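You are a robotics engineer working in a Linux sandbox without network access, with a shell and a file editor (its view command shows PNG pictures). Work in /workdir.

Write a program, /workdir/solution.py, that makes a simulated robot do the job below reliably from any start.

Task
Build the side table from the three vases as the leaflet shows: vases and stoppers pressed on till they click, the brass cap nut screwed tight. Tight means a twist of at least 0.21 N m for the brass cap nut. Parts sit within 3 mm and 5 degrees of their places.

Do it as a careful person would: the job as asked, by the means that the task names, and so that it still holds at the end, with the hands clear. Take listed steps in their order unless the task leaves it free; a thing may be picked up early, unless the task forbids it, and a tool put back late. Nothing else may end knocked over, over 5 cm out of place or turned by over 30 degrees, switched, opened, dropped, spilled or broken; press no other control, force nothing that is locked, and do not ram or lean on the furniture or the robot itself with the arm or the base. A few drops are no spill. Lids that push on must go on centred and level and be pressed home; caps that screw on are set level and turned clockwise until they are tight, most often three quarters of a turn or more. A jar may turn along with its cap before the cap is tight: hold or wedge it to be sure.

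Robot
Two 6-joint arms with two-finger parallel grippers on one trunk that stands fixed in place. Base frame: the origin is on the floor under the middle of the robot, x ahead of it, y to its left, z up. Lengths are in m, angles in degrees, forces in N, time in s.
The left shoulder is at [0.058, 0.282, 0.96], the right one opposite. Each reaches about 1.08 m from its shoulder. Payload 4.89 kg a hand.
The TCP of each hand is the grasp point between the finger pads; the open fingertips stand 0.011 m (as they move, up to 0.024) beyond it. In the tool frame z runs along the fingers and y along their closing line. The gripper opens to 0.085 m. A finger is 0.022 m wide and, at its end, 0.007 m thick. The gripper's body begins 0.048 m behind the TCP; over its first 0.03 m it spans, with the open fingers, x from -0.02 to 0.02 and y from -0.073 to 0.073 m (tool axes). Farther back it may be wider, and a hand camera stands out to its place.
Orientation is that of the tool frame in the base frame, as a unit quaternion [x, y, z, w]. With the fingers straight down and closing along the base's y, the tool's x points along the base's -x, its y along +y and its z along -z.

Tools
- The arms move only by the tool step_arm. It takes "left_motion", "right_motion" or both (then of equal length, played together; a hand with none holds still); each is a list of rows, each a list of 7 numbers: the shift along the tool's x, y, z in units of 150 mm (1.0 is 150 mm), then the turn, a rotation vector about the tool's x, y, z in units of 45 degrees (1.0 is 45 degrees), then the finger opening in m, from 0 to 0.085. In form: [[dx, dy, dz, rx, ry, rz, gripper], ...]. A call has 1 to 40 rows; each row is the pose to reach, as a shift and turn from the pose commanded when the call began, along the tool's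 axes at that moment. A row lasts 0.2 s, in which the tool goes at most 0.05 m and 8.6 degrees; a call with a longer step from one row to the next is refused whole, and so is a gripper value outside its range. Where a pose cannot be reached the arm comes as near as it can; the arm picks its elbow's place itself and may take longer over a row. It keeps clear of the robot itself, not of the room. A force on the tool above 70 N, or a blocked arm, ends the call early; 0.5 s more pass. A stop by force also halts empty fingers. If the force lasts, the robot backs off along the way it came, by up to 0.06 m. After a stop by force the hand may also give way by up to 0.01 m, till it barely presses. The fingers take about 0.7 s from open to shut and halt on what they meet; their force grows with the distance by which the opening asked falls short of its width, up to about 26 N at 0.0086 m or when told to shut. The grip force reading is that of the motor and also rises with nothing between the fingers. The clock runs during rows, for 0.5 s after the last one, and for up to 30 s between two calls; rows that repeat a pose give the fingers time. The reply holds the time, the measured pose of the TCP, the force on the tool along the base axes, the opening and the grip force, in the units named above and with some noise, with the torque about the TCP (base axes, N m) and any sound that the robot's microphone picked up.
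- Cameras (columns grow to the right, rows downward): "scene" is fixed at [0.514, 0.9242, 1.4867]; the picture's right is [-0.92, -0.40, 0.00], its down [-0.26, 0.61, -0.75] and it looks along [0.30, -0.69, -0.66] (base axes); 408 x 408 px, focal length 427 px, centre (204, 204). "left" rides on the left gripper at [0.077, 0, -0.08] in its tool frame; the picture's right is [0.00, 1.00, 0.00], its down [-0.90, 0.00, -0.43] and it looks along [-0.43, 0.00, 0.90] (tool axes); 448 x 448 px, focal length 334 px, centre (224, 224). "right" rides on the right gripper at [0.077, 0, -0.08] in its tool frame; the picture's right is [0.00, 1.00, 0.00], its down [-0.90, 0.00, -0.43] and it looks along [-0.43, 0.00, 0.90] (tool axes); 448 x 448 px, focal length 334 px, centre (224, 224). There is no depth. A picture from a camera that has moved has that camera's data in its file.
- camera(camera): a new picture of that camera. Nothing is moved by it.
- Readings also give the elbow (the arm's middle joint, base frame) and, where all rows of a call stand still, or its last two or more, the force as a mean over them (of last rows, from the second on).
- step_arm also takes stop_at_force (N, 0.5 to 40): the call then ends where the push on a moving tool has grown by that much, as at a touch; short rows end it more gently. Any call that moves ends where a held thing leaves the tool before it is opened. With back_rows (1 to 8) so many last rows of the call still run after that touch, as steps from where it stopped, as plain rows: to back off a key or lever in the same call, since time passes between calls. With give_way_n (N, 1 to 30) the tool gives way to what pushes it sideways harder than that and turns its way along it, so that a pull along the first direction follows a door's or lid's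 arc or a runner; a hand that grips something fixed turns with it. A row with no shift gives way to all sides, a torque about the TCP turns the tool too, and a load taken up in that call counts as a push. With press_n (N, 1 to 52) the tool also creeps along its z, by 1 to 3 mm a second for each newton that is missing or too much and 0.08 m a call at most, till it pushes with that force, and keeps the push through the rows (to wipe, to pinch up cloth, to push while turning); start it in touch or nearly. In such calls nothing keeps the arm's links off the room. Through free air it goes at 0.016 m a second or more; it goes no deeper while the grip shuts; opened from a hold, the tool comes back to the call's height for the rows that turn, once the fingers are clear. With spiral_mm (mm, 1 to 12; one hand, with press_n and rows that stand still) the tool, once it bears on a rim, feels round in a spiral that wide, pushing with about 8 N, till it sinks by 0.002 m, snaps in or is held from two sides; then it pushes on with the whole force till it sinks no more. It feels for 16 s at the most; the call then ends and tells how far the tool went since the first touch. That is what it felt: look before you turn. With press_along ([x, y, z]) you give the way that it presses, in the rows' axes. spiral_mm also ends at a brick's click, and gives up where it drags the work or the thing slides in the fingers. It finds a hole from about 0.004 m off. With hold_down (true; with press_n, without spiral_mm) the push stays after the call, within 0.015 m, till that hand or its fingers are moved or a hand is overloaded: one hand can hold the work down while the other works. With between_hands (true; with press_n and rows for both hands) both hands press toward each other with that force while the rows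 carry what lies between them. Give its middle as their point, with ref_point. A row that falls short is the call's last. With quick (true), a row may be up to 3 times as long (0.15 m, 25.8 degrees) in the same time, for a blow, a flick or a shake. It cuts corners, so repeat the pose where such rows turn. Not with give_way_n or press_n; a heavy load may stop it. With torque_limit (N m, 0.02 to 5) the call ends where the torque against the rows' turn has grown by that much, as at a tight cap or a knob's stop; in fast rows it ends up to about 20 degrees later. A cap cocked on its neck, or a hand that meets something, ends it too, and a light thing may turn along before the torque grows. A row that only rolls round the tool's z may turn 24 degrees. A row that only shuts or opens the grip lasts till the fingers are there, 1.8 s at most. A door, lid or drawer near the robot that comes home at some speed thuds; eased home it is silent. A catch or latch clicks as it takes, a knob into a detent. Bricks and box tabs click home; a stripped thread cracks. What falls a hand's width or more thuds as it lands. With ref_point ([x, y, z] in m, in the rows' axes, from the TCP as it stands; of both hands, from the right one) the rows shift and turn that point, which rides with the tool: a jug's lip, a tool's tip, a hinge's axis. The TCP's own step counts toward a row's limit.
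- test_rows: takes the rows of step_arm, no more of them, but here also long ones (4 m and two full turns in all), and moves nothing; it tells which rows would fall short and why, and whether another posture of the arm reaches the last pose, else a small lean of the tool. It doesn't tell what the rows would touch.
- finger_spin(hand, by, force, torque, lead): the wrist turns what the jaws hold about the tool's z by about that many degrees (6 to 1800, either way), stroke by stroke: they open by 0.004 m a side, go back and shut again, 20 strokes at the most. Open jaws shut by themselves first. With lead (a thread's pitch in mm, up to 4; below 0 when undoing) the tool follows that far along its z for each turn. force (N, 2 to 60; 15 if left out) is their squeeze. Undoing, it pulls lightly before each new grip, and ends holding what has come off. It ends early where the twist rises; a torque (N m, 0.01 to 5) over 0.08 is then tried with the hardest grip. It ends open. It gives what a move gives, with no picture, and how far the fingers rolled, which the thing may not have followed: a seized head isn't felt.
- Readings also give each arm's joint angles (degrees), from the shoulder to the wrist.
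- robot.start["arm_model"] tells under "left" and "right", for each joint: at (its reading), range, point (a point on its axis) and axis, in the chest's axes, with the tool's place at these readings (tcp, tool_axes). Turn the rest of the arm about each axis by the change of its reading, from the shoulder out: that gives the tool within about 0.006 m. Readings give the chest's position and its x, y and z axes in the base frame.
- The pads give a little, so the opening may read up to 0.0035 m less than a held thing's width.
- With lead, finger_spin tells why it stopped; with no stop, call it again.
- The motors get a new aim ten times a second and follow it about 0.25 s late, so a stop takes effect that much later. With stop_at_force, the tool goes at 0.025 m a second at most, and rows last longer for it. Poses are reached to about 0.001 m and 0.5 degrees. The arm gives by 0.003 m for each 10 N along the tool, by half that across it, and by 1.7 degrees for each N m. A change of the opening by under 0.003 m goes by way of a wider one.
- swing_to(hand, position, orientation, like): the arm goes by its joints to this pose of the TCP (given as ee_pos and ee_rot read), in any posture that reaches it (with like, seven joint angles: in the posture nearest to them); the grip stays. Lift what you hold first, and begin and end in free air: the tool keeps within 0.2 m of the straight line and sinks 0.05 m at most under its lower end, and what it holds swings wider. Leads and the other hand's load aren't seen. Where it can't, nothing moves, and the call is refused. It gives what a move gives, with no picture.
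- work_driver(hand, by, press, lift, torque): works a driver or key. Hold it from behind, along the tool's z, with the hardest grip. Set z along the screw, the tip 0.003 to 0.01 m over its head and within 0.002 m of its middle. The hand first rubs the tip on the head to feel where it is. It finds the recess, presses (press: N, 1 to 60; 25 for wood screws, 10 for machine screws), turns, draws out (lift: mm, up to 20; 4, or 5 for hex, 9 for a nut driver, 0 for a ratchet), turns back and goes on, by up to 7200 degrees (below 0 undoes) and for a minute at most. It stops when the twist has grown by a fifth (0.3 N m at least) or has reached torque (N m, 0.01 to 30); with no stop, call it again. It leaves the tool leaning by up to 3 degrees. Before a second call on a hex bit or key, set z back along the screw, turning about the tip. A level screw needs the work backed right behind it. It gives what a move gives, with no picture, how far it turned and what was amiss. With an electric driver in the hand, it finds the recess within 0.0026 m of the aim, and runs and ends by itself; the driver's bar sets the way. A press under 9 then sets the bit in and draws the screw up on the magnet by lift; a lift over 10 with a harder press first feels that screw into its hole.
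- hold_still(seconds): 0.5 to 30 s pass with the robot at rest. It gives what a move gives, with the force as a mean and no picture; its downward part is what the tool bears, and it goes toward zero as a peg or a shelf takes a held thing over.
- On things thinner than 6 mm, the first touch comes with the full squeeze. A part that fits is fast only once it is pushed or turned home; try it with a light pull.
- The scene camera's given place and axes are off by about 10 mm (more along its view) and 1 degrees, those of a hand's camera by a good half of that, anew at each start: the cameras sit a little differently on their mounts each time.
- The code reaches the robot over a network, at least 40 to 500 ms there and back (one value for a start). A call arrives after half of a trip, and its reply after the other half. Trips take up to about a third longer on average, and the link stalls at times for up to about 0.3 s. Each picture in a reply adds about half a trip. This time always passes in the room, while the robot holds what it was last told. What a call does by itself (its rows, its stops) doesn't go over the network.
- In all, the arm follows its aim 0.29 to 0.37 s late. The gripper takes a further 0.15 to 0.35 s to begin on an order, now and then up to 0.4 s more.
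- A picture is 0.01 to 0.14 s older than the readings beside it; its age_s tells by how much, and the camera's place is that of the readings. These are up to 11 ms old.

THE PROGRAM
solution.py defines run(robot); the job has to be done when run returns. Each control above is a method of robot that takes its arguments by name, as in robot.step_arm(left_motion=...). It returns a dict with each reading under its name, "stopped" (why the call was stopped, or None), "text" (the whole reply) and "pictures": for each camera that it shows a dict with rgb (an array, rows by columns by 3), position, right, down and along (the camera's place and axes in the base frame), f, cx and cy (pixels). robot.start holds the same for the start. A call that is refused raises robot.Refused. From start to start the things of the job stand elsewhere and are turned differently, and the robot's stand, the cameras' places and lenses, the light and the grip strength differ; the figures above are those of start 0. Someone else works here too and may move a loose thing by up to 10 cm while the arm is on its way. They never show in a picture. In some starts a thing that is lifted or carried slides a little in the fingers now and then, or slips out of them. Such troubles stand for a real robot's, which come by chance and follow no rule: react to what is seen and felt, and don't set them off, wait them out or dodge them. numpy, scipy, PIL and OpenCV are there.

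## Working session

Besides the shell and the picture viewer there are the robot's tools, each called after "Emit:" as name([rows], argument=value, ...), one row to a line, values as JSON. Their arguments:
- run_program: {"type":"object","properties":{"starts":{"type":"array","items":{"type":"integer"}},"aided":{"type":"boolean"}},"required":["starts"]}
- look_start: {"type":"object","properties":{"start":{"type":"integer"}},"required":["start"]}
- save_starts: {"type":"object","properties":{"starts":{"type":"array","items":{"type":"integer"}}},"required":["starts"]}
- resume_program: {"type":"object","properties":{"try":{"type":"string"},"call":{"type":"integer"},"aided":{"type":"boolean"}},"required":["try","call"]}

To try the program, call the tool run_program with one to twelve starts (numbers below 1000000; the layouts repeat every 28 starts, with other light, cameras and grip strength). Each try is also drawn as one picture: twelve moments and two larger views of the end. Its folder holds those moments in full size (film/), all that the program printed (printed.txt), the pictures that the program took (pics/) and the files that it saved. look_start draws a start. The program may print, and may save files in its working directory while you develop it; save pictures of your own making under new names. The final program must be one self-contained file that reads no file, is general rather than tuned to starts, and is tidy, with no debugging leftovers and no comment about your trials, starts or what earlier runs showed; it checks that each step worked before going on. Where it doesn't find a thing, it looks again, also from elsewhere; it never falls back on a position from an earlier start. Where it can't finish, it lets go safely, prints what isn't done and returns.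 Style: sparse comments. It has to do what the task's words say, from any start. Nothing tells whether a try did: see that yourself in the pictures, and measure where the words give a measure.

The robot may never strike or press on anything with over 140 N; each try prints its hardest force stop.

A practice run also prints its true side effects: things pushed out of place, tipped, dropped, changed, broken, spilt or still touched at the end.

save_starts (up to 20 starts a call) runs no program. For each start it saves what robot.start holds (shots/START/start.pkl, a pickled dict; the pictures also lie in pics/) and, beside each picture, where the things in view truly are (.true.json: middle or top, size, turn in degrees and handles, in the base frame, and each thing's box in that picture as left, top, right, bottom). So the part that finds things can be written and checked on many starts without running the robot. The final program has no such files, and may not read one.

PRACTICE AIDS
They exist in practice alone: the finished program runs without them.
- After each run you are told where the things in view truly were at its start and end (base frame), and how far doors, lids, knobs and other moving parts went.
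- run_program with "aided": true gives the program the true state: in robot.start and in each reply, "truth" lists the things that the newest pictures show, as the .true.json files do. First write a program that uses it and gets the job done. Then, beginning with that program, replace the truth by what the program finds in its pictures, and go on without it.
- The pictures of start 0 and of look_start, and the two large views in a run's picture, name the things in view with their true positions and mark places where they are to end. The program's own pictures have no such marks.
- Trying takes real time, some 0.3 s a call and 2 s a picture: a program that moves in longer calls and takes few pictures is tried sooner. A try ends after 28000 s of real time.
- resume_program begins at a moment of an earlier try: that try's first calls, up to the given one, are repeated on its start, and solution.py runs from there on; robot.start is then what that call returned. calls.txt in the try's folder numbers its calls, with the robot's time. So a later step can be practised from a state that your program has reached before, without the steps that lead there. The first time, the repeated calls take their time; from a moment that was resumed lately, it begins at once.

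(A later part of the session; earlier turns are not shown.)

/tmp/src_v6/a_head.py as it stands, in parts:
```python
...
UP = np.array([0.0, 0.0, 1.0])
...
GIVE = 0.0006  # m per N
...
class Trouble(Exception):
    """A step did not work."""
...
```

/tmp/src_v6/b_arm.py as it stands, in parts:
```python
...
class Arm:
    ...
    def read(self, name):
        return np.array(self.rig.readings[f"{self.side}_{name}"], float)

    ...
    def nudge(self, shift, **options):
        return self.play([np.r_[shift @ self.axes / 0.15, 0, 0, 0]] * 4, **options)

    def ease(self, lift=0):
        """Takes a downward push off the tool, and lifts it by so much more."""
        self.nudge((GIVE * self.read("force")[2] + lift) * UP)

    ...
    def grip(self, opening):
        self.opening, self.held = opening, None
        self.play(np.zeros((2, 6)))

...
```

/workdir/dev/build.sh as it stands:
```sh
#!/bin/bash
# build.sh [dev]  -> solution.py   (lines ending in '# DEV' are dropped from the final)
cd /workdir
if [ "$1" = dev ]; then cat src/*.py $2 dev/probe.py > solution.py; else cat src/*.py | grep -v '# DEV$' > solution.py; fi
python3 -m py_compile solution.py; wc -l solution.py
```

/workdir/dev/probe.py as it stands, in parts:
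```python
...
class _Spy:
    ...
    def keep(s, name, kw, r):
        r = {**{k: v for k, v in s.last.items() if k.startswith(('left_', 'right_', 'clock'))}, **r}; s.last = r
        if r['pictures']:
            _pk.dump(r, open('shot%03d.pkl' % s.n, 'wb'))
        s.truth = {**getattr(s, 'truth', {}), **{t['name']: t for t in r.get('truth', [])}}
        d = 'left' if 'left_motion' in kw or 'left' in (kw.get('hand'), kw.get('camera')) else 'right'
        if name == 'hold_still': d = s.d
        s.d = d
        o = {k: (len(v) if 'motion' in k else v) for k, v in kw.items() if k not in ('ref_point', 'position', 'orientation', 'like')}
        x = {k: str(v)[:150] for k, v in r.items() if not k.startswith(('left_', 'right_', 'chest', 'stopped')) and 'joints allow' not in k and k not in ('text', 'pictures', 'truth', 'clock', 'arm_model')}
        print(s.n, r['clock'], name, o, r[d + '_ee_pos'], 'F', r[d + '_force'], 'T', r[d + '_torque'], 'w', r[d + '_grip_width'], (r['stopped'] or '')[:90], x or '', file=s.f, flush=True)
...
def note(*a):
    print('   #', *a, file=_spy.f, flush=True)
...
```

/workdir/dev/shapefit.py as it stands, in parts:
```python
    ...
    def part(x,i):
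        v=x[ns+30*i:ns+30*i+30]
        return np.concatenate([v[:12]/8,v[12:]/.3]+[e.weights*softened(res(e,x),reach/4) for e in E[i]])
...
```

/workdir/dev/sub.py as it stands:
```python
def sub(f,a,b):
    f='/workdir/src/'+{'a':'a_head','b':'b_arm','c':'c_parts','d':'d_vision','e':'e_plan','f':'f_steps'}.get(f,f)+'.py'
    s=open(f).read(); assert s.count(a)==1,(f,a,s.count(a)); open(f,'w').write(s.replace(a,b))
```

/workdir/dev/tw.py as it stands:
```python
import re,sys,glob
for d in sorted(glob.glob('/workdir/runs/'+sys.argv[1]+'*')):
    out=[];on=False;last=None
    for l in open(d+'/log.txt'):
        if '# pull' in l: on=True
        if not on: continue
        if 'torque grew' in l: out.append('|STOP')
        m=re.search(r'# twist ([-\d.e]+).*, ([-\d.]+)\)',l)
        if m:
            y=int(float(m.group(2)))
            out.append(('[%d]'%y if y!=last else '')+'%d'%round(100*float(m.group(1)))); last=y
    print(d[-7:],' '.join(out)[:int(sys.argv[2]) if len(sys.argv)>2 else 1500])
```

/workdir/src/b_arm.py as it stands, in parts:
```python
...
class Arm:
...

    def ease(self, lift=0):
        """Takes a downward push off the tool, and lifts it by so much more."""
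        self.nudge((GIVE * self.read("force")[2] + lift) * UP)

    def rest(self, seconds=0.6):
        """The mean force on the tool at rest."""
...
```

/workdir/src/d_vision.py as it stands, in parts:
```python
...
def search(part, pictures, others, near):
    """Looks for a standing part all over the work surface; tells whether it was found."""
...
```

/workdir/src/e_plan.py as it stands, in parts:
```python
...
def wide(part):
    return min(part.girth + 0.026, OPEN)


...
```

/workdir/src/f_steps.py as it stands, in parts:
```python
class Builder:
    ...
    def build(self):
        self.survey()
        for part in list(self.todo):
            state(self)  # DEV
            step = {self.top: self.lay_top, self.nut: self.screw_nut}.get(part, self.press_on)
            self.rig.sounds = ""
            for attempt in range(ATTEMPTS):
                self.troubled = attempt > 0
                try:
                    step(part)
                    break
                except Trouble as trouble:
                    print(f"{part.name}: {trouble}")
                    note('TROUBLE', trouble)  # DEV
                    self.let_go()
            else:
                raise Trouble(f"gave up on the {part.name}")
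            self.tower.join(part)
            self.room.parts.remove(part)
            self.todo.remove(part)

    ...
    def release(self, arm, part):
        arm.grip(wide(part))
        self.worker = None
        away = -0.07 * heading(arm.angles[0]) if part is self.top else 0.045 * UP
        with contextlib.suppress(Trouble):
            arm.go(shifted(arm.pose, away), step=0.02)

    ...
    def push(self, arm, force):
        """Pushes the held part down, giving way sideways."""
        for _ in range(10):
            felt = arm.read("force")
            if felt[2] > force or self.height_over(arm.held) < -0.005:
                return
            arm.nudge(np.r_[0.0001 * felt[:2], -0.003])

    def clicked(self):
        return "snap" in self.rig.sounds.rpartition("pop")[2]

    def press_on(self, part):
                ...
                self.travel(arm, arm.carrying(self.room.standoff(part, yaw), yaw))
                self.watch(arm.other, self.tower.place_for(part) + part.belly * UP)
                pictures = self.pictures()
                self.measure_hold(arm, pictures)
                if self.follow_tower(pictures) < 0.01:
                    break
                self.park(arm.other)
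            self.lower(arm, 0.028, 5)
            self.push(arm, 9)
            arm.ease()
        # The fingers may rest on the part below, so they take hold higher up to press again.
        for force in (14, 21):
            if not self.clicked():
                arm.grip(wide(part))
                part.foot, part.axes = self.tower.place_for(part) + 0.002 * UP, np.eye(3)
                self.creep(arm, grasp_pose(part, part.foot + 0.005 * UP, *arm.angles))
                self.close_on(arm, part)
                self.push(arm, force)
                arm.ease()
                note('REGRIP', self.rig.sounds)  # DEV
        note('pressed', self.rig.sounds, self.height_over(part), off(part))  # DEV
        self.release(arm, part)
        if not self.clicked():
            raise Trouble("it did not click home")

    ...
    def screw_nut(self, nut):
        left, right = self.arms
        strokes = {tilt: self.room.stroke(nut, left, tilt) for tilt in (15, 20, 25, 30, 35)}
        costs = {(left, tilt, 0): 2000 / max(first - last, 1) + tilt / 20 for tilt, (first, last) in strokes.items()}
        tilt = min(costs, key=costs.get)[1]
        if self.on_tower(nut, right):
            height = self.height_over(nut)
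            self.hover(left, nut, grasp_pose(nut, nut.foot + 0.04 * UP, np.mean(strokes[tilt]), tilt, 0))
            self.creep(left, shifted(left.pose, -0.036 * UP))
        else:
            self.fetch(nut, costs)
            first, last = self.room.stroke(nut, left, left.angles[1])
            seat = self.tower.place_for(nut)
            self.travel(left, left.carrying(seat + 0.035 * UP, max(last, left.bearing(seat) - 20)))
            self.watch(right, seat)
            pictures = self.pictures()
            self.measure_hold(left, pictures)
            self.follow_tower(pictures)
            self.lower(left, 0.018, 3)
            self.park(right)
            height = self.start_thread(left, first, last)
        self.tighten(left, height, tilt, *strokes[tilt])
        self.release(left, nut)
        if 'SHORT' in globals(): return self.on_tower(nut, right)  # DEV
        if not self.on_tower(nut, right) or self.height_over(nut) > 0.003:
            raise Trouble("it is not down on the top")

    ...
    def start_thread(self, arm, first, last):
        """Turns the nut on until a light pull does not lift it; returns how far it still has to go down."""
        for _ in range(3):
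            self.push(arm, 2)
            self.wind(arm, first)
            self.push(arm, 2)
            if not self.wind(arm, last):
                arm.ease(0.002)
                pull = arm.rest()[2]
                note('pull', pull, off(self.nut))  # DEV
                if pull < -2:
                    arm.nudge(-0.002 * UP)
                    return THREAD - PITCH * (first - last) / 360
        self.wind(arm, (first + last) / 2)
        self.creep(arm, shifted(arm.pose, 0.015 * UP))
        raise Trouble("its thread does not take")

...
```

```bash
cd /workdir && dev/build.sh; grep -h -B1 -A3 '# pressed' runs/036*/log.txt | grep -v '#' | python3 -c "
import sys,re,numpy as np
B=[[l for l in b.strip().split('\n')] for b in sys.stdin.read().split('--\n')]
F=np.array([[eval(re.search(r'F (\[.*?\])',l).group(1)) for l in b[:2]] for b in B]); T=np.array([eval(re.search(r'T (\[.*?\])',b[0]).group(1)) for b in B])
print(len(F)); print('after ease Fz',np.percentile(F[:,0,2],[0,5,50,95,100]),'side',np.percentile(np.hypot(F[:,0,0],F[:,0,1]),[50,95,100]),'T',np.percentile(np.hypot(*T.T[:2]),[50,95,100]))
"; grep -B2 -A1 "'pop'" runs/021*/log.txt | cut -c1-190
```

```text
1470 solution.py
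60
after ease Fz [-7.4   -3.625  0.05   3.2    3.9  ] side [0.91374648 2.51693817 3.74432905] T [0.12444647 0.34904708 0.44553339]
runs/021_start10/log.txt-   # pressed  0.0029208654011880775 ('err', [0.7, 0.2, -1.7], 2, 15.0)
runs/021_start10/log.txt-   # TROUBLE it did not click home
runs/021_start10/log.txt:239 432.4 step_arm {'right_motion': 6} [0.7521, 0.1196, 1.187] F [-0.8, -0.5, -2.3] T [-0.01, 0.0, 0.01] w 0.0443  {'heard': 'pop'}
runs/021_start10/log.txt-240 436.5 step_arm {'right_motion': 16} [0.6459, -0.1405, 1.2479] F [-0.4, -0.5, -2.5] T [0.01, -0.02, 0.02] w 0.0443  
--
runs/021_start7/log.txt-   # pressed  0.004748070390728776 ('err', [-0.2, 0.5, -0.1], 1, -144.0)
runs/021_start7/log.txt-   # TROUBLE it did not click home
runs/021_start7/log.txt:133 314.4 step_arm {'right_motion': 6} [0.802, 0.0625, 1.074] F [-0.2, -0.1, -1.3] T [-0.02, 0.02, 0.0] w 0.051  {'heard': 'pop'}
runs/021_start7/log.txt-134 319.0 step_arm {'right_motion': 17} [0.7696, -0.2841, 1.1343] F [0.3, -0.6, -0.5] T [-0.01, -0.01, 0.02] w 0.051  
```

```bash
cd /workdir && cat > /tmp/e.py <<'E'
exec(open('dev/sub.py').read())
sub('b','''    def ease(self, lift=0):
        """Takes a downward push off the tool, and lifts it by so much more."""
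        self.nudge((GIVE * self.read("force")[2] + lift) * UP)

''','')
sub('f','arm.ease(0.002)','''arm.nudge((0.002 + GIVE * arm.read("force")[2]) * UP)''')
sub('f','''            self.push(arm, 9)
            arm.ease()
''','''            self.push(arm, 9)
''')
sub('f','''                self.push(arm, force)
                arm.ease()
''','''                self.push(arm, force)
''')
sub('f','''                arm.grip(wide(part))
                part.foot, part.axes = self.tower''','''                arm.grip(wide(part))
                arm.nudge(0.02 * UP)
                part.foot, part.axes = self.tower''')
sub('f','''            self.rig.sounds = ""
''','''            if step == self.press_on:
                self.rig.sounds = ""
''')
sub('f','''        self.release(left, nut)
''','''        if not self.clicked():
            self.push(left, 14)
        self.release(left, nut)
        if not self.clicked():
            raise Trouble("a joint below it has come loose")
''')
sub('f','''    def clicked(self):
''','''    def clicked(self):
        """Tells whether a joint was heard to click and none to come apart since."""
''')
E
python3 /tmp/e.py
cat > /tmp/t.py <<'E'
# forces the re-grip for every pressed part, and a pop during the nut step
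_cl = Builder.clicked; _seen = set()
def _c(self):
    n = self.todo[0].name
    if n not in _seen and n != 'cap nut':
        _seen.add(n); return False
    return _cl(self)
Builder.clicked = _c
_ti = Builder.tighten
def _t(self, arm, *a):
    _ti(self, arm, *a)
    if 'nut' in _seen: return
    _seen.add('nut')
    for _ in range(8):
        if _cl(self): arm.nudge(0.003 * UP)
    note('PULLED', self.rig.sounds)
Builder.tighten = _t
E
dev/build.sh dev /tmp/t.py; sed -n '/def press_on/,/def lay_top/p' src/f_steps.py
```

```text
1565 solution.py
    def press_on(self, part):
        seats = {hold: self.room.seat_yaw(part, *hold) for hold in itertools.product(self.arms, TILTS, (180, -180))}
        costs = {(arm, tilt, roll): cost + abs(tilt - 45) / 5 + (roll * arm.sign > 0)
                 for (arm, tilt, roll), (cost, _) in seats.items()}
        if self.on_tower(part, self.left):
            arm, *angles = hold = min(costs, key=costs.get)
            self.hover(arm, part, grasp_pose(part, part.foot + 0.05 * UP, seats[hold][1], *angles))
        else:
            arm = self.fetch(part, costs)
            for _ in range(3):
                yaw = self.room.seat_yaw(part, arm, *arm.angles[1:])[1]
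                self.travel(arm, arm.carrying(self.room.standoff(part, yaw), yaw))
                self.watch(arm.other, self.tower.place_for(part) + part.belly * UP)
                pictures = self.pictures()
                self.measure_hold(arm, pictures)
                if self.follow_tower(pictures) < 0.01:
                    break
                self.park(arm.other)
            self.lower(arm, 0.028, 5)
            self.push(arm, 9)
        # The fingers may rest on the part below, so they take hold higher up to press again.
        for force in (14, 21):
            if not self.clicked():
                arm.grip(wide(part))
                arm.nudge(0.02 * UP)
                part.foot, part.axes = self.tower.place_for(part) + 0.002 * UP, np.eye(3)
                self.creep(arm, grasp_pose(part, part.foot + 0.005 * UP, *arm.angles))
                self.close_on(arm, part)
                self.push(arm, force)
                note('REGRIP', self.rig.sounds)  # DEV
        note('pressed', self.rig.sounds, self.height_over(part), off(part))  # DEV
        self.release(arm, part)
        if not self.clicked():
            raise Trouble("it did not click home")

    def lay_top(self, top):
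```

Emit:
run_program(starts=[310,251,245,258], aided=true)

```text
start 310: the program ran to its end; ended at 824 s after 397 calls; force stops 0; side effects: none; picture: runs/042_start310/film.png
truly, at the start (base frame, m): round table base middle [0.794, 0.219, 0.763], turned -86.0 degrees; oak table top middle [0.75, 0.5, 0.796], turned -90.0 degrees; white vase middle [0.929, 0.021, 0.806], turned -76.0 degrees; white stopper middle [0.645, -0.055, 0.762], turned -124.0 degrees; teal vase middle [0.914, -0.145, 0.799], turned 43.0 degrees; teal stopper middle [0.743, -0.086, 0.762], turned 78.0 degrees; yellow vase middle [0.763, 0.04, 0.792], turned -90.0 degrees; yellow stopper middle [0.649, -0.188, 0.764], turned 6.0 degrees; brass cap nut middle [0.645, 0.066, 0.748], turned 119.0 degrees
truly, at the end (base frame, m): round table base middle [0.796, 0.219, 0.763], turned -86.0 degrees; oak table top middle [0.796, 0.219, 1.163], turned -106.0 degrees; white vase middle [0.796, 0.219, 0.834], turned -61.0 degrees; white stopper middle [0.796, 0.219, 0.908], turned -101.0 degrees; teal vase middle [0.796, 0.219, 0.971], turned 67.0 degrees; teal stopper middle [0.796, 0.219, 1.037], turned 95.0 degrees; yellow vase middle [0.796, 0.219, 1.094], turned -77.0 degrees; yellow stopper middle [0.796, 0.219, 1.155], turned 37.0 degrees; brass cap nut middle [0.796, 0.219, 1.178], turned 92.0 degrees
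The cap nut holds a twist of 0.48 N m.
The side table is built.

start 251: the program ran to its end; ended at 904 s after 381 calls; force stops 0; side effects: none; picture: runs/042_start251/film.png
truly, at the start (base frame, m): round table base middle [0.753, 0.21, 0.763], turned -95.0 degrees; oak table top middle [0.75, 0.5, 0.796], turned -90.0 degrees; white vase middle [0.861, 0.0, 0.806], turned -89.0 degrees; white stopper middle [0.746, -0.074, 0.762], turned -93.0 degrees; teal vase middle [0.991, -0.148, 0.799], turned -130.0 degrees; teal stopper middle [0.861, -0.125, 0.762], turned -23.0 degrees; yellow vase middle [0.697, 0.023, 0.792], turned 84.0 degrees; yellow stopper middle [0.592, 0.012, 0.764], turned -99.0 degrees; brass cap nut middle [0.652, -0.168, 0.748], turned -140.0 degrees; leaflet middle [0.99, 0.427, 0.887], turned -81.0 degrees
truly, at the end (base frame, m): round table base middle [0.753, 0.21, 0.763], turned -96.0 degrees; oak table top middle [0.753, 0.209, 1.163], turned -108.0 degrees; white vase middle [0.753, 0.21, 0.834], turned -76.0 degrees; white stopper middle [0.753, 0.21, 0.908], turned -96.0 degrees; teal vase middle [0.753, 0.21, 0.971], turned -104.0 degrees; teal stopper middle [0.753, 0.21, 1.037], turned -1.0 degrees; yellow vase middle [0.753, 0.21, 1.094], turned 99.0 degrees; yellow stopper middle [0.753, 0.21, 1.155], turned -81.0 degrees; brass cap nut middle [0.753, 0.21, 1.178], turned -148.0 degrees
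The cap nut holds a twist of 0.36 N m.
The side table is built.

start 245: the program ran to its end; ended at 1248 s after 549 calls; force stops 0; side effects: none; picture: runs/042_start245/film.png
truly, at the start (base frame, m): round table base middle [0.823, 0.123, 0.763], turned -90.0 degrees; oak table top middle [0.75, 0.4, 0.796], turned -90.0 degrees; white vase middle [0.899, -0.091, 0.806], turned -85.0 degrees; white stopper middle [0.639, -0.236, 0.762], turned 76.0 degrees; teal vase middle [0.919, -0.227, 0.799], turned -77.0 degrees; teal stopper middle [0.715, -0.126, 0.762], turned -133.0 degrees; yellow vase middle [0.648, 0.027, 0.792], turned -96.0 degrees; yellow stopper middle [0.724, -0.208, 0.764], turned -83.0 degrees; brass cap nut middle [0.618, -0.065, 0.748], turned -26.0 degrees
truly, at the end (base frame, m): round table base middle [0.823, 0.121, 0.763], turned -91.0 degrees; oak table top middle [0.823, 0.122, 1.163], turned -113.0 degrees; white vase middle [0.823, 0.121, 0.834], turned -70.0 degrees; white stopper middle [0.823, 0.121, 0.908], turned 102.0 degrees; teal vase middle [0.823, 0.121, 0.971], turned -55.0 degrees; teal stopper middle [0.823, 0.121, 1.037], turned -113.0 degrees; yellow vase middle [0.823, 0.121, 1.094], turned -83.0 degrees; yellow stopper middle [0.823, 0.121, 1.155], turned -63.0 degrees; brass cap nut middle [0.823, 0.121, 1.178], turned -47.0 degrees
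The cap nut holds a twist of 0.27 N m.
The side table is built.

start 258: the program ran to its end; ended at 991 s after 448 calls; force stops 0; side effects: none; picture: runs/042_start258/film.png
truly, at the start (base frame, m): round table base middle [0.808, 0.081, 0.763], turned -90.0 degrees; oak table top middle [0.75, 0.35, 0.796], turned -90.0 degrees; white vase middle [0.961, -0.123, 0.806], turned -102.0 degrees; white stopper middle [0.657, -0.282, 0.762], turned -56.0 degrees; teal vase middle [0.855, -0.288, 0.799], turned -87.0 degrees; teal stopper middle [0.739, -0.242, 0.762], turned -94.0 degrees; yellow vase middle [0.739, -0.122, 0.792], turned -87.0 degrees; yellow stopper middle [0.635, -0.145, 0.764], turned 79.0 degrees; brass cap nut middle [0.861, -0.155, 0.748], turned 175.0 degrees
truly, at the end (base frame, m): round table base middle [0.807, 0.081, 0.763], turned -90.0 degrees; oak table top middle [0.808, 0.082, 1.163], turned -115.0 degrees; white vase middle [0.807, 0.081, 0.834], turned -87.0 degrees; white stopper middle [0.807, 0.081, 0.908], turned -26.0 degrees; teal vase middle [0.807, 0.081, 0.971], turned -62.0 degrees; teal stopper middle [0.807, 0.081, 1.037], turned -73.0 degrees; yellow vase middle [0.807, 0.081, 1.094], turned -73.0 degrees; yellow stopper middle [0.807, 0.081, 1.155], turned 98.0 degrees; brass cap nut middle [0.807, 0.081, 1.178], turned 125.0 degrees
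teal vase: it slipped out of the fingers
The cap nut holds a twist of 0.36 N m.
The side table is built.
```

```bash
cd /workdir && dev/build.sh; for d in runs/042*; do echo $d $(grep -E '# (REGRIP|PULLED|TROUBLE)' $d/log.txt | tr -d '#\n' | tr -s ' '); done; grep -B4 -A9 PULLED runs/042_start310/log.txt | sed "s/step_arm//; s/'left_motion'//" | cut -c1-140
```

```text
1471 solution.py
runs/042_start245 REGRIP snap REGRIP snap REGRIP snap REGRIP snap REGRIP snap REGRIP snap PULLED snappop, pop
runs/042_start251 REGRIP snap REGRIP snap REGRIP snap REGRIP snap REGRIP snap REGRIP snap PULLED snappop
runs/042_start258 REGRIP snap REGRIP snap TROUBLE it slipped out of the fingers REGRIP snap REGRIP snap REGRIP snap REGRIP snap PULLED snappop
runs/042_start310 REGRIP snap REGRIP snap REGRIP snap REGRIP snap REGRIP snap REGRIP snap PULLED snappop
384 798.6  {: 2} [0.7883, 0.2162, 1.1981] F [0.5, 0.0, 0.0] T [-0.23, -0.13, 0.51] w 0.0319  
   # twist 0.5114402128177109 ('err', [1.4, 1.0, -1.0], 0, 93.0)
385 800.1  {: 4} [0.7886, 0.2162, 1.198] F [-0.5, 0.7, -9.2] T [-0.07, 0.06, 0.49] w 0.0319  
386 801.6  {: 4} [0.7882, 0.2163, 1.2027] F [-0.3, 1.8, -4.6] T [-0.02, 0.05, 0.0] w 0.0319  {'heard': 'pop'}
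   # PULLED snappop
387 803.1  {: 4} [0.7889, 0.2163, 1.1995] F [-0.3, 0.3, -5.4] T [-0.01, 0.06, 0.0] w 0.0319  
388 804.6  {: 4} [0.7882, 0.2167, 1.1984] F [0.0, -1.2, -0.2] T [-0.11, 0.0, -0.01] w 0.0319  {'heard': 'snap'}
389 806.0  {: 4} [0.7879, 0.2166, 1.1983] F [-1.0, 0.5, 3.7] T [-0.05, 0.03, 0.03] w 0.0319  
390 807.5  {: 4} [0.7878, 0.2166, 1.1983] F [0.7, -0.4, 10.2] T [-0.06, -0.07, 0.0] w 0.0319  
391 809.0  {: 4} [0.7871, 0.2165, 1.1981] F [1.3, 0.4, 15.3] T [-0.04, -0.09, -0.02] w 0.0319  
392 811.1  {: 2} [0.7873, 0.2165, 1.1981] F [0.4, -0.7, 0.3] T [-0.01, 0.0, -0.02] w 0.0572  
393 812.6  {: 4} [0.7877, 0.2173, 1.2332] F [-0.6, 0.8, -0.3] T [-0.01, -0.01, -0.01] w 0.0572  
394 815.9  {: 13} [0.52, 0.5993, 1.152] F [0.5, 0.1, -1.2] T [-0.01, 0.0, 0.02] w 0.0572  
395 820.0  {'right_motion': 17} [0.7072, 0.0448, 1.3326] F [-0.2, -0.5, -1.0] T [-0.02, -0.01, -0.05] w 0.0853  
```

```bash
cd /workdir && grep -B3 -A8 PULLED runs/042_start245/log.txt | sed "s/step_arm//; s/'left_motion'//" | cut -c1-140; for d in runs/026* runs/032* runs/035* runs/042*; do echo $(( $(grep -v '#' $d/log.txt | grep -o snap | wc -l) - $(grep -v '#' $d/log.txt | grep -o "\bpop" | wc -l) )); done | sort | uniq -c; python3 dev/tw.py 042 400
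```

```text
   # twist 0.2533226376702789 ('err', [0.9, 0.7, -1.8], 0, -47.0)
536 1217.2  {: 4} [0.8148, 0.1187, 1.1962] F [0.1, -0.1, -9.8] T [-0.01, 0.1, 0.19] w 0.0316  
537 1219.0  {: 4} [0.8144, 0.1182, 1.202] F [0.7, 0.6, -4.1] T [-0.02, 0.03, -0.03] w 0.0316  {'heard': 'pop, pop'}
   # PULLED snappop, pop
538 1220.9  {: 4} [0.8149, 0.1183, 1.1997] F [0.2, -0.1, -4.5] T [0.0, 0.03, 0.0] w 0.0316  
539 1222.7  {: 4} [0.8149, 0.1184, 1.1971] F [0.6, 0.3, -2.3] T [0.02, 0.02, -0.01] w 0.0316  {'heard': 'snap'}
540 1224.6  {: 4} [0.8143, 0.1181, 1.1962] F [0.1, 0.4, 3.3] T [0.02, -0.04, 0.01] w 0.0316  {'heard': 'snap'}
541 1226.4  {: 4} [0.8138, 0.1181, 1.1962] F [0.2, 0.3, 7.0] T [0.0, -0.05, -0.01] w 0.0316  
542 1228.3  {: 4} [0.8138, 0.1184, 1.1961] F [0.0, -0.4, 11.2] T [0.07, -0.11, -0.02] w 0.0316  
543 1230.1  {: 4} [0.8132, 0.1184, 1.1955] F [1.1, -0.9, 15.8] T [0.01, -0.16, -0.02] w 0.0316  
544 1233.2  {: 2} [0.8135, 0.1185, 1.1956] F [-0.5, 0.3, 0.0] T [-0.03, 0.01, 0.01] w 0.0577  
545 1235.0  {: 4} [0.8142, 0.1188, 1.2299] F [-0.8, -0.4, 0.5] T [0.0, -0.01, -0.02] w 0.0577  
      1 1
      1 3
     38 6
tart245 |STOP [-27]-13 [-28]18 [-31]22 [-32]19 [-33]24 20 19 21 [-34]23 [-35]26 [-36]25 26 [-37]33 34 [-38]24 27 19 16 19 20 16 19 15 15 7 |STOP [-39]5 27 24 24 21 15 21 [-40]27 22 29 30 21 25 22 23 23 23 18 16 17 [-41]10 |STOP -9 25 29 24 22 21 21 [-42]19 19 18 18 |STOP 16 33 28 24 23 23 19 8 |STOP [-43]25 29 23 22 24 20 16 |STOP -17 21 25 [-44]28 27 26 23 22 13 17 23 24 26 29 13 [-45]26 25 19 21 21 22 1
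tart251 |STOP [-140]23 [-142]29 [-144]27 34 [-145]33 [-146]33 [-147]41
tart258 |STOP [134]28 [131]27 [130]33 33 28 29 [129]23 30 34 [128]31 [127]32 [126]38 40
tart310 |STOP [98]6 [96]44 [95]47 [93]51
```

```bash
cd /workdir && grep -n "clicked" -n src/*.py && grep -n "sounds" src/*.py
```

```text
src/f_steps.py:366:    def clicked(self):
src/f_steps.py:392:            if not self.clicked():
src/f_steps.py:402:        if not self.clicked():
src/f_steps.py:456:        if not self.clicked():
src/f_steps.py:459:        if not self.clicked():
src/b_arm.py:43:    """The robot with its newest readings and the sounds it has picked up."""
src/b_arm.py:48:        self.sounds = ""
src/b_arm.py:57:        self.sounds += str(reply.get("heard", ""))
src/f_steps.py:16:                self.rig.sounds = ""
src/f_steps.py:368:        return "snap" in self.rig.sounds.rpartition("pop")[2]
src/f_steps.py:399:                note('REGRIP', self.rig.sounds)  # DEV
src/f_steps.py:400:        note('pressed', self.rig.sounds, self.height_over(part), off(part))  # DEV
```

```bash
cd /workdir && cat src/f_steps.py
```

```text
class Builder:
    def __init__(self, robot):
        self.rig = Rig(robot)
        self.left, self.right = self.arms = self.rig.arms
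        self.tower, *_, self.top, self.nut = self.kit = kit()
        self.room = Room(self.arms, self.tower)
        self.todo = self.kit[1:]
        self.worker, self.home, self.troubled = None, None, False

    def build(self):
        self.survey()
        for part in list(self.todo):
            state(self)  # DEV
            step = {self.top: self.lay_top, self.nut: self.screw_nut}.get(part, self.press_on)
            if step == self.press_on:
                self.rig.sounds = ""
            for attempt in range(ATTEMPTS):
                self.troubled = attempt > 0
                try:
                    step(part)
                    break
                except Trouble as trouble:
                    print(f"{part.name}: {trouble}")
                    note('TROUBLE', trouble)  # DEV
                    self.let_go()
            else:
                raise Trouble(f"gave up on the {part.name}")
            self.tower.join(part)
            self.room.parts.remove(part)
            self.todo.remove(part)

    # Getting about

    def travel(self, arm, goal):
        if arm.go(*self.room.route(arm, goal), step=0.03 if arm.held else 0.04):
            raise Trouble(f"the {arm.side} arm was stopped on its way")

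    def creep(self, arm, goal):
        if arm.go(goal, step=0.01, stop_at_force=5):
            self.room.snags.append(arm.pose)
            raise Trouble(f"the {arm.side} hand met something")

    def park(self, arm):
        place = np.array([0.52, 0.05 + 0.55 * arm.sign, 1.15])
        self.turn_wrist(arm, 1)
        if np.linalg.norm(arm.place - place) > 0.03:
            self.travel(arm, np.r_[place, arm.bearing(place), 35, np.clip(arm.angles[2], -150, 150)])

    def turn_wrist(self, arm, wrist):
        """Swings between the usual posture and the one that lets the hand lie level and low."""
        place = np.array([0.56, 0.52 * arm.sign, 1.1])
        poses = {1: np.r_[place, 10 * arm.sign, 60, -90], -1: np.r_[place, 10 * arm.sign, 86, 90]}
        if arm.wrist != wrist:
            self.travel(arm, poses[-wrist])
            arm.swing(poses[wrist], wrist)

    # Looking

    def view(self, arm, target, distance, tilt, roll):
        way = np.sign(roll) or arm.sign
        poses = [view_pose(target, distance + more, arm.bearing(target) + way * by, tilt, roll)
                 for more in (0, 0.06, -0.05, 0.12) for by in (20, 30, 40, 10, 55, 0)]
        self.travel(arm, self.room.best(arm, poses))
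        return arm.picture()

    def watch(self, arm, target, distance=0.3):
        """Points the free hand's camera at a place from its own side."""
        poses = [view_pose(target, distance + more, arm.bearing(target) + by, tilt, 180 * np.sign(by))
                 for more, tilt in ((0, 82), (0.03, 85), (0.06, 88), (0.05, 70))
                 for by in -arm.sign * np.array([30, 20, 40, 50, -15, -25])]
        self.turn_wrist(arm, 1)
        self.travel(arm, self.room.best(arm, poses))

    def pictures(self):
        return [arm.picture() for arm in self.arms if arm.wrist > 0]

    def survey(self):
        """Finds all parts and learns how the hand cameras sit on their mounts."""
        pictures = self.pictures()
        for arm, y in ((self.left, 0.36), (self.right, -0.1)):
            arm.go(np.array([0.66, y, 1.2, 0, 0, 0]))
            pictures.append(arm.picture())
        self.tower.stand(FIRST_LOOK)
        self.gather([self.top, self.tower], pictures)
        self.room.fence_leaflet()
        for arm, aside in ((self.left, 0.1), (self.right, -0.25)):
            target = self.tower.foot + [0, aside, 0.02]
            for ahead, *sight in ((0, 0.42, 25, 0), (-0.03, 0.38, 10, -90),
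                                  (0.05, 0.4, 70, -180), (0.03, 0.36, 40, -180)):
                with contextlib.suppress(Trouble):
                    pictures.append(self.view(arm, target + [ahead, 0, 0], *sight))
            self.park(self.left)
        self.gather(self.kit, pictures)
        for part in self.kit:
            if part not in self.room.parts:
                part.stand(self.tower.foot + [0, 0.27 if part is self.top else -0.25, 0])
                pictures += self.look_for(part, lambda shots: search(part, shots, self.room.parts, part.foot))
                self.room.parts.append(part)
        for arm in (self.right, self.left):
            self.park(arm.other)
            for sight in ((0.2, 65, -180), (0.19, 20, -90), (0.19, 15, 0)):
                with contextlib.suppress(Trouble):
                    pictures.append(self.view(arm, self.tower.world(self.tower.seat * UP), *sight))
        misfit = calibrate(self.arms, pictures, self.kit)
        note('calibrated', misfit, [a.mount for a in self.arms], [off(p) for p in self.kit])  # DEV
        if misfit > 0.4:
            raise Trouble("the pictures do not agree with each other")
        self.room.homes = [part.foot for part in self.kit if part.side]
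        self.room.fence_leaflet()

    def gather(self, parts, pictures):
        # Glare can turn any stopper white, so the white one is sought last.
        for part in sorted(parts, key=lambda part: (part.name == "white stopper", -part.radius)):
            if part not in self.room.parts and search(part, pictures, self.room.parts, self.tower.foot):
                self.room.parts.append(part)

    def look_down(self, place, tilt, roll, distance=0.42):
        arm = self.left if place[1] > self.tower.foot[1] else self.right
        self.park(arm.other)
        self.turn_wrist(arm, 1)
        arm.opening = OPEN
        return self.view(arm, np.r_[place[:2], TABLE], distance, tilt, roll if arm.angles[2] > 0 else -roll)

    def look_for(self, part, shows):
        """Takes pictures from one place after another until they show the part; returns them."""
        pictures, last = [], part.middle
        part.stand(last)
        for aside, tilt, roll in (((0, 0), 45, 180), ((0, 0), 10, 90), ((0, -0.15), 50, 180), ((0, 0.15), 50, 180),
                                  ((-0.12, 0), 10, 90), ((0.1, -0.3), 60, 180), ((0, 0.3), 30, 90)):
            with contextlib.suppress(Trouble):
                pictures.append(self.look_down(last[:2] + aside, tilt, roll))
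                if len(pictures) > 1 and shows(pictures):
                    note('found', part.name, round(part.lean), off(part))  # DEV
                    return pictures
        raise Trouble(f"the {part.name} is nowhere to be seen")

    def find(self, part):
        """Finds a part that has moved or fallen, and checks from close by how it rests."""
        others, last = self.room.others(part), np.r_[part.middle[:2], part.rest]

        def shows(pictures):
            if not settle(part, pictures, others, patches(part, pictures[-2:], others) or [last], 0.02):
                return False
            for sight in ((20, 90), (50, 180)):
                with contextlib.suppress(Trouble):
                    pictures.append(self.look_down(part.middle, *sight, 0.17 + 2.5 * part.radius))
            found = settle(part, pictures[-2:], others, [np.r_[part.middle[:2], part.rest]], 0.009)
            if found and part is self.nut:
                mind_hole(part, pictures[-2:])
            return found

        self.look_for(part, shows)

    def review(self, part):
        """Checks that the part and its neighbours are where they were, and finds those that are not."""
        if self.troubled:
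            self.find(part)
        picture = self.look_down(part.middle, 45, 180)
        for thing in self.todo:
            others = self.room.others(thing)
            shown = thing is part or likeness(thing, picture, others, thing.foot)[1] > 0.9
            if shown and not stands(thing, picture, others, update=False):
                try:
                    self.find(thing)
                except Trouble:
                    if thing is part:
                        raise
        self.room.fence_leaflet()

    def follow_part(self, picture, part):
        if not stands(part, picture, self.room.others(part)):
            raise Trouble("it is not where it was")

    def follow_tower(self, pictures):
        """Fits the tower in the pictures; returns how far it was from where it was thought to be."""
        tower, others = self.tower, self.room.others(self.tower)
        last = tower.foot
        for attempt in range(2):
            tower.stand(tower.foot)
            slide(tower, pictures, others, grid((-0.008, 0.008), (-0.008, 0.008), 0.001, 0))
            sure = refine(tower, pictures, others, np.diag([0.01, 0.01, 0.0002, 0.001, 0.001, 0])[:5])
            note('tower', round(sure, 2), off(tower), tower.world(tower.seat * UP))  # DEV
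            if sure > 0.45:
                return np.linalg.norm(tower.foot - last)
            tower.stand(last)
            if attempt or not search(tower, pictures, others, last):
                self.let_go()
                self.find(tower)
                raise Trouble("the base was not where it had been")

    def measure_hold(self, arm, pictures):
        """Fits the held part in the pictures; returns how far its foot was from where it was thought to be."""
        part, others = arm.held, self.room.others(arm.held)
        last = part.foot
        if part is self.top:
            slide(part, pictures, others, np.outer(np.linspace(-0.012, 0.008, 21), UP),
                  np.outer(np.linspace(-0.1, 0.1, 21), arm.axes[:, 0]))
            slide(part, pictures, others, grid((-0.03, 0.03), (-0.03, 0.03), 0.001, 0))
            sure = refine(part, pictures, others, np.diag([0.01, 0.01, 0.003, 0.02, 0.02, 0])[:5])
        else:
            sure = pinched(part, pictures, others, arm.axes[:, 1])
        note('hold', part.name, round(sure, 2), 'moved', (part.foot - last) * 1000, 'tilt', np.degrees(part.axes[:2, 2]), off(part))  # DEV
        if sure < 0.4:
            arm.carry_along()
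            raise Trouble("it cannot be made out in the fingers")
        arm.take(part)
        return np.linalg.norm((part.foot - last)[:2])

    def on_tower(self, part, arm):
        """Looks whether a part that was let go over the tower rests on it, and fits its height."""
        seat, last = self.tower.place_for(part), part.foot
        if np.linalg.norm((last - seat)[:2]) > 0.03:
            return False
        self.park(arm.other)
        self.watch(arm, seat + part.belly * UP)
        pictures, others = [arm.picture()], self.room.others(part)
        part.foot, part.axes = seat, np.eye(3)
        slide(part, pictures, others, np.outer(np.arange(-0.001, 0.011, 0.0005), UP))
        sure = refine(part, pictures, others, np.diag([0.0003, 0.0003, 0.003, 0.005, 0.005, 0])[:5])
        note('on tower', part.name, round(sure, 2), self.height_over(part), off(part))  # DEV
        return sure > 0.45

    def height_over(self, part):
        return part.foot[2] - self.tower.place_for(part)[2]

    # Picking up and putting down

    def close_on(self, arm, part):
        arm.grip(0)
        if abs(arm.width - part.girth) > 0.004:
            raise Trouble("the fingers did not close on it")
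        arm.take(part)

    def hover(self, arm, part, pose):
        self.park(arm.other)
        arm.opening = wide(part)
        self.travel(arm, pose)
        self.worker = arm

    def pick(self, part, arm, angles, way):
        """Comes at the part from the given way, grips and lifts it."""
        def pose(share):
            return grasp_pose(part, part.handle - part.waist * UP + share * way, *angles)

        self.hover(arm, part, pose(1))
        self.follow_part(arm.picture(), part)
        for share in (0.5, 0, 0):
            self.creep(arm, pose(share))
            self.follow_part(arm.picture(), part)
            if np.linalg.norm(pose(0)[:3] - arm.place) < 0.0012:
                break
        self.home = np.r_[part.middle[:2], TABLE]
        self.close_on(arm, part)
        arm.go(shifted(arm.pose, 0.03 * UP), step=0.01)

    def pick_standing(self, part, hold):
        arm, tilt, roll = hold
        self.pick(part, arm, (self.room.grasp_yaw(part, part.foot, *hold)[1], tilt, roll), 0.09 * UP)

    def touch_down(self, arm, pose):
        """Comes down until the hand or its load touches, at about this pose."""
        self.travel(arm, shifted(pose, 0.03 * UP))
        for force in (1.7, 2.5, 4):
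            if arm.place[2] > pose[2] + 0.004:
                arm.go(shifted(pose, -0.012 * UP), step=0.0025, stop_at_force=force)

    def put_down(self, arm, pose):
        part = arm.held
        self.touch_down(arm, pose)
        self.release(arm, part)
        part.stand(part.middle)

    def landing(self, arm, spots, lean=0):
        return self.room.landing(arm, arm.held, arm.held_axes.T, spots, lean)[1]

    def turn_over(self, part):
        arm, angles, lean = self.room.righting(part)
        self.pick(part, arm, angles, -0.07 * frame(np.r_[UP, angles])[:, 2])
        self.put_down(arm, self.landing(arm, self.room.spots(part)[:12], lean))

    def roll_up(self, vase):
        arm, path = self.room.rolling(vase)
        self.park(arm.other)
        arm.grip(0)
        self.touch_down(arm, path[0])
        note('touched', arm.place - path[0, :3], off(vase))  # DEV
        if arm.place[2] > path[0, 2] - 0.009:
            path[:, 2] += arm.place[2] - path[0, 2]
            arm.follow(path, press_n=4, press_along=(-UP @ arm.axes).tolist())
            note('rolled', arm.place - path[-1, :3], arm.read("force"), off(vase))  # DEV
        arm.go(shifted(arm.pose, 0.04 * UP), step=0.004)

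    def set_upright(self, part):
        """Stands a fallen part up, by way of its side if it lies on its head."""
        for _ in range(3):
            if part.lean > ASKEW:
                (self.roll_up if "vase" in part.name else self.turn_over)(part)
                self.find(part)
        if part.lean > ASKEW:
            raise Trouble("it does not stand up")

    def release(self, arm, part):
        arm.grip(wide(part))
        self.worker = None
        away = -0.07 * heading(arm.angles[0]) if part is self.top else 0.045 * UP
        with contextlib.suppress(Trouble):
            arm.go(shifted(arm.pose, away), step=0.02)

    def fetch(self, part, seat_costs):
        """Gets the part into a hand that can fit it; returns that arm."""
        self.review(part)
        self.set_upright(part)
        hold, spot = self.room.plan(part, seat_costs)
        if spot is not None:
            self.pick_standing(part, hold)
            self.put_down(hold[0], self.landing(hold[0], [spot]))
            self.review(part)
            hold, spot = self.room.plan(part, seat_costs)
        self.pick_standing(part, hold)
        return hold[0]

    def let_go(self):
        """Frees the working hand; what it holds stays on the tower if it is caught there, or else goes back."""
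        arm, part = self.worker, self.todo[0]
        if arm and arm.held and np.linalg.norm(part.foot - self.tower.place_for(part)) > ENGAGED:
            with contextlib.suppress(Trouble):
                self.creep(arm, shifted(arm.pose, 0.02 * UP))
            with contextlib.suppress(Trouble):
                self.park(arm.other)
                if arm.held is self.top:
                    self.put_down(arm, arm.carrying(self.home, self.room.rim_yaw(part, self.home, arm)))
                elif arm.held:
                    self.put_down(arm, self.landing(arm, [self.home]))
            if arm.held:
                raise Trouble(f"the {part.name} cannot be put down")
        if self.worker:
            self.release(arm, part)

    # Fitting

    def lower(self, arm, gap, touch):
        """Lines the held part up over the tower and lets it down until it has caught."""
        part = arm.held
        for harder in (0, 2, 4):
            for _ in range(4):
                arm.go(arm.carrying(self.tower.place_for(part) + gap * UP), step=0.02)
                if self.measure_hold(arm, self.pictures()) < 0.0015:
                    break
            arm.go(arm.carrying(self.tower.place_for(part) + gap * UP),
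                   arm.carrying(self.tower.place_for(part) - 0.005 * UP), step=0.003, stop_at_force=touch + harder)
            note('lowered', part.name, self.height_over(part), off(part))  # DEV
            if self.height_over(part) < ENGAGED:
                return
            self.creep(arm, shifted(arm.pose, 0.012 * UP))
            self.follow_tower(self.pictures())
        raise Trouble("it does not go on")

    def push(self, arm, force):
        """Pushes the held part down, giving way sideways."""
        for _ in range(10):
            felt = arm.read("force")
            if felt[2] > force or self.height_over(arm.held) < -0.005:
                return
            arm.nudge(np.r_[0.0001 * felt[:2], -0.003])

    def clicked(self):
        """Tells whether a joint was heard to click and none to come apart since."""
        return "snap" in self.rig.sounds.rpartition("pop")[2]

    def press_on(self, part):
        seats = {hold: self.room.seat_yaw(part, *hold) for hold in itertools.product(self.arms, TILTS, (180, -180))}
        costs = {(arm, tilt, roll): cost + abs(tilt - 45) / 5 + (roll * arm.sign > 0)
                 for (arm, tilt, roll), (cost, _) in seats.items()}
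        if self.on_tower(part, self.left):
            arm, *angles = hold = min(costs, key=costs.get)
            self.hover(arm, part, grasp_pose(part, part.foot + 0.05 * UP, seats[hold][1], *angles))
        else:
            arm = self.fetch(part, costs)
            for _ in range(3):
                yaw = self.room.seat_yaw(part, arm, *arm.angles[1:])[1]
                self.travel(arm, arm.carrying(self.room.standoff(part, yaw), yaw))
                self.watch(arm.other, self.tower.place_for(part) + part.belly * UP)
                pictures = self.pictures()
                self.measure_hold(arm, pictures)
                if self.follow_tower(pictures) < 0.01:
                    break
                self.park(arm.other)
            self.lower(arm, 0.028, 5)
            self.push(arm, 9)
        # The fingers may rest on the part below, so they take hold higher up to press again.
        for force in (14, 21):
            if not self.clicked():
                arm.grip(wide(part))
                arm.nudge(0.02 * UP)
                part.foot, part.axes = self.tower.place_for(part) + 0.002 * UP, np.eye(3)
                self.creep(arm, grasp_pose(part, part.foot + 0.005 * UP, *arm.angles))
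                self.close_on(arm, part)
                self.push(arm, force)
                note('REGRIP', self.rig.sounds)  # DEV
        note('pressed', self.rig.sounds, self.height_over(part), off(part))  # DEV
        self.release(arm, part)
        if not self.clicked():
            raise Trouble("it did not click home")

    def lay_top(self, top):
        left, right = self.arms
        if not self.on_tower(top, right):
            self.review(top)
            self.turn_wrist(left, -1)
            yaw = self.room.rim_yaw(top, top.foot, left)
            self.hover(left, top, shifted(rim_pose(top.foot, yaw, 0.07), 0.01 * UP))
            self.watch(right, top.foot, 0.42)
            for out in (0.04, 0, 0):
                self.follow_part(right.picture(), top)
                if np.linalg.norm(left.place - rim_pose(top.foot, yaw, 0)[:3]) > 0.003:
                    self.creep(left, rim_pose(top.foot, yaw, out))
            self.home = top.foot
            self.close_on(left, top)
            left.go(shifted(left.pose, 0.04 * UP), step=0.01)
            self.measure_hold(left, self.pictures())
            self.watch(right, self.tower.place_for(top))
            self.follow_tower(self.pictures())
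            over = self.tower.place_for(top) + 0.05 * UP
            poses = [left.carrying(over, left.bearing(over) - by) for by in (10, 20, 0, 30)]
            self.travel(left, self.room.best(left, poses))
            self.measure_hold(left, self.pictures())
            self.lower(left, 0.031, 2)
            self.release(left, top)
            if not self.on_tower(top, right):
                raise Trouble("it does not lie on the tower")
        if self.height_over(top) > 0.003:
            raise Trouble("it is not down on the stopper")

    def screw_nut(self, nut):
        left, right = self.arms
        strokes = {tilt: self.room.stroke(nut, left, tilt) for tilt in (15, 20, 25, 30, 35)}
        costs = {(left, tilt, 0): 2000 / max(first - last, 1) + tilt / 20 for tilt, (first, last) in strokes.items()}
        tilt = min(costs, key=costs.get)[1]
        if self.on_tower(nut, right):
            height = self.height_over(nut)
            self.hover(left, nut, grasp_pose(nut, nut.foot + 0.04 * UP, np.mean(strokes[tilt]), tilt, 0))
            self.creep(left, shifted(left.pose, -0.036 * UP))
        else:
            self.fetch(nut, costs)
            first, last = self.room.stroke(nut, left, left.angles[1])
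            seat = self.tower.place_for(nut)
            self.travel(left, left.carrying(seat + 0.035 * UP, max(last, left.bearing(seat) - 20)))
            self.watch(right, seat)
            pictures = self.pictures()
            self.measure_hold(left, pictures)
            self.follow_tower(pictures)
            self.lower(left, 0.018, 3)
            self.park(right)
            height = self.start_thread(left, first, last)
        self.tighten(left, height, tilt, *strokes[tilt])
        if not self.clicked():
            self.push(left, 14)
        self.release(left, nut)
        if not self.clicked():
            raise Trouble("a joint below it has come loose")
        if 'SHORT' in globals(): return self.on_tower(nut, right)  # DEV
        if not self.on_tower(nut, right) or self.height_over(nut) > 0.003:
            raise Trouble("it is not down on the top")

    def wind(self, arm, yaw):
        """Turns the held nut about its axis to this yaw; tells whether it resisted."""
        foot, start = np.r_[self.tower.place_for(self.nut)[:2], self.nut.foot[2]], arm.angles[0]
        path = [arm.carrying(foot - PITCH * max(start - angle, 0) / 360 * UP, angle) for angle in arc(start, yaw)]
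        return arm.go(*path, settle=0, torque_limit=0.2)

    def start_thread(self, arm, first, last):
        """Turns the nut on until a light pull does not lift it; returns how far it still has to go down."""
        for _ in range(3):
            self.push(arm, 2)
            self.wind(arm, first)
            self.push(arm, 2)
            if not self.wind(arm, last):
                arm.nudge((0.002 + GIVE * arm.read("force")[2]) * UP)
                pull = arm.rest()[2]
                note('pull', pull, off(self.nut))  # DEV
                if pull < -2:
                    arm.nudge(-0.002 * UP)
                    return THREAD - PITCH * (first - last) / 360
        self.wind(arm, (first + last) / 2)
        self.creep(arm, shifted(arm.pose, 0.015 * UP))
        raise Trouble("its thread does not take")

    def twist(self, arm):
        """The torque about the tower's axis with which the nut resists being turned clockwise."""
        lever = arm.place - self.tower.place_for(self.nut)
        return (arm.read("torque") + np.cross(lever, arm.read("force")))[2]

    def tighten(self, arm, height, tilt, first, last):
        nut, seat, tries = self.nut, self.tower.place_for(self.nut), 0
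        while height > -0.004:
            arm.grip(nut.girth + 0.014)
            nut.foot, nut.axes = seat + max(height, 0) * UP, np.eye(3)
            arm.go(*(grasp_pose(nut, nut.foot + 0.003 * UP, yaw, tilt, 0) for yaw in arc(arm.angles[0], first)))
            arm.go(grasp_pose(nut, nut.foot, first, tilt, 0))
            self.close_on(arm, nut)
            while arm.angles[0] > last + 1 and self.wind(arm, last):
                twists = []
                while arm.angles[0] > last - 3 and (len(twists) < 5 or twists[-1] > 0.1):
                    arm.go(arm.carrying(nut.foot, arm.angles[0] - 1.5))
                    twists.append(self.twist(arm))
                    note('twist', twists[-1], off(nut))  # DEV
                    held, tries = sum(twists[-3:]) / 3, tries + 1
                    # A weak grip slips on the nut before the ample twist is reached.
                    if held > np.interp(tries, (10, 30, 90, 300), (0.34, 0.3, 0.27, 0.24)):
                        print(f"The cap nut holds a twist of {held:.2f} N m.")
                        return
            height -= PITCH * (first - arm.angles[0]) / 360
            note('stroke', height, off(nut))  # DEV
            if 'SHORT' in globals(): return  # DEV
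        raise Trouble("it does not get tight")


def run(robot):
    builder = Builder(robot)
    try:
        builder.build()
        print("The side table is built.")
    except Trouble as trouble:
        print(f"Stopped: {trouble}. Not fitted: {', '.join(part.name for part in builder.todo)}.")
        with contextlib.suppress(Trouble):
            builder.let_go()
    for arm in builder.arms:
        with contextlib.suppress(Trouble):
            if not arm.held:
                builder.park(arm)
```

```bash
cd /workdir && python3 - <<'E'
exec(open('dev/sub.py').read())
sub('f','''        """Tells whether a joint was heard to click and none to come apart since."""
        return "snap" in self.rig.sounds.rpartition("pop")[2]''','''        """Tells whether more joints were heard to click than to come apart."""
        return self.rig.sounds.count("snap") > self.rig.sounds.count("pop")''')
E
dev/build.sh; wc -l solution.py; grep -n "DEV\|note(\|truth" solution.py; python3 -m py_compile solution.py && echo ok; cp solution.py dev/keep/solution_v043.py; md5sum solution.py
```

```text
1471 solution.py
1471 solution.py
ok
9112471e62893b55ef29326e10454369  solution.py
```

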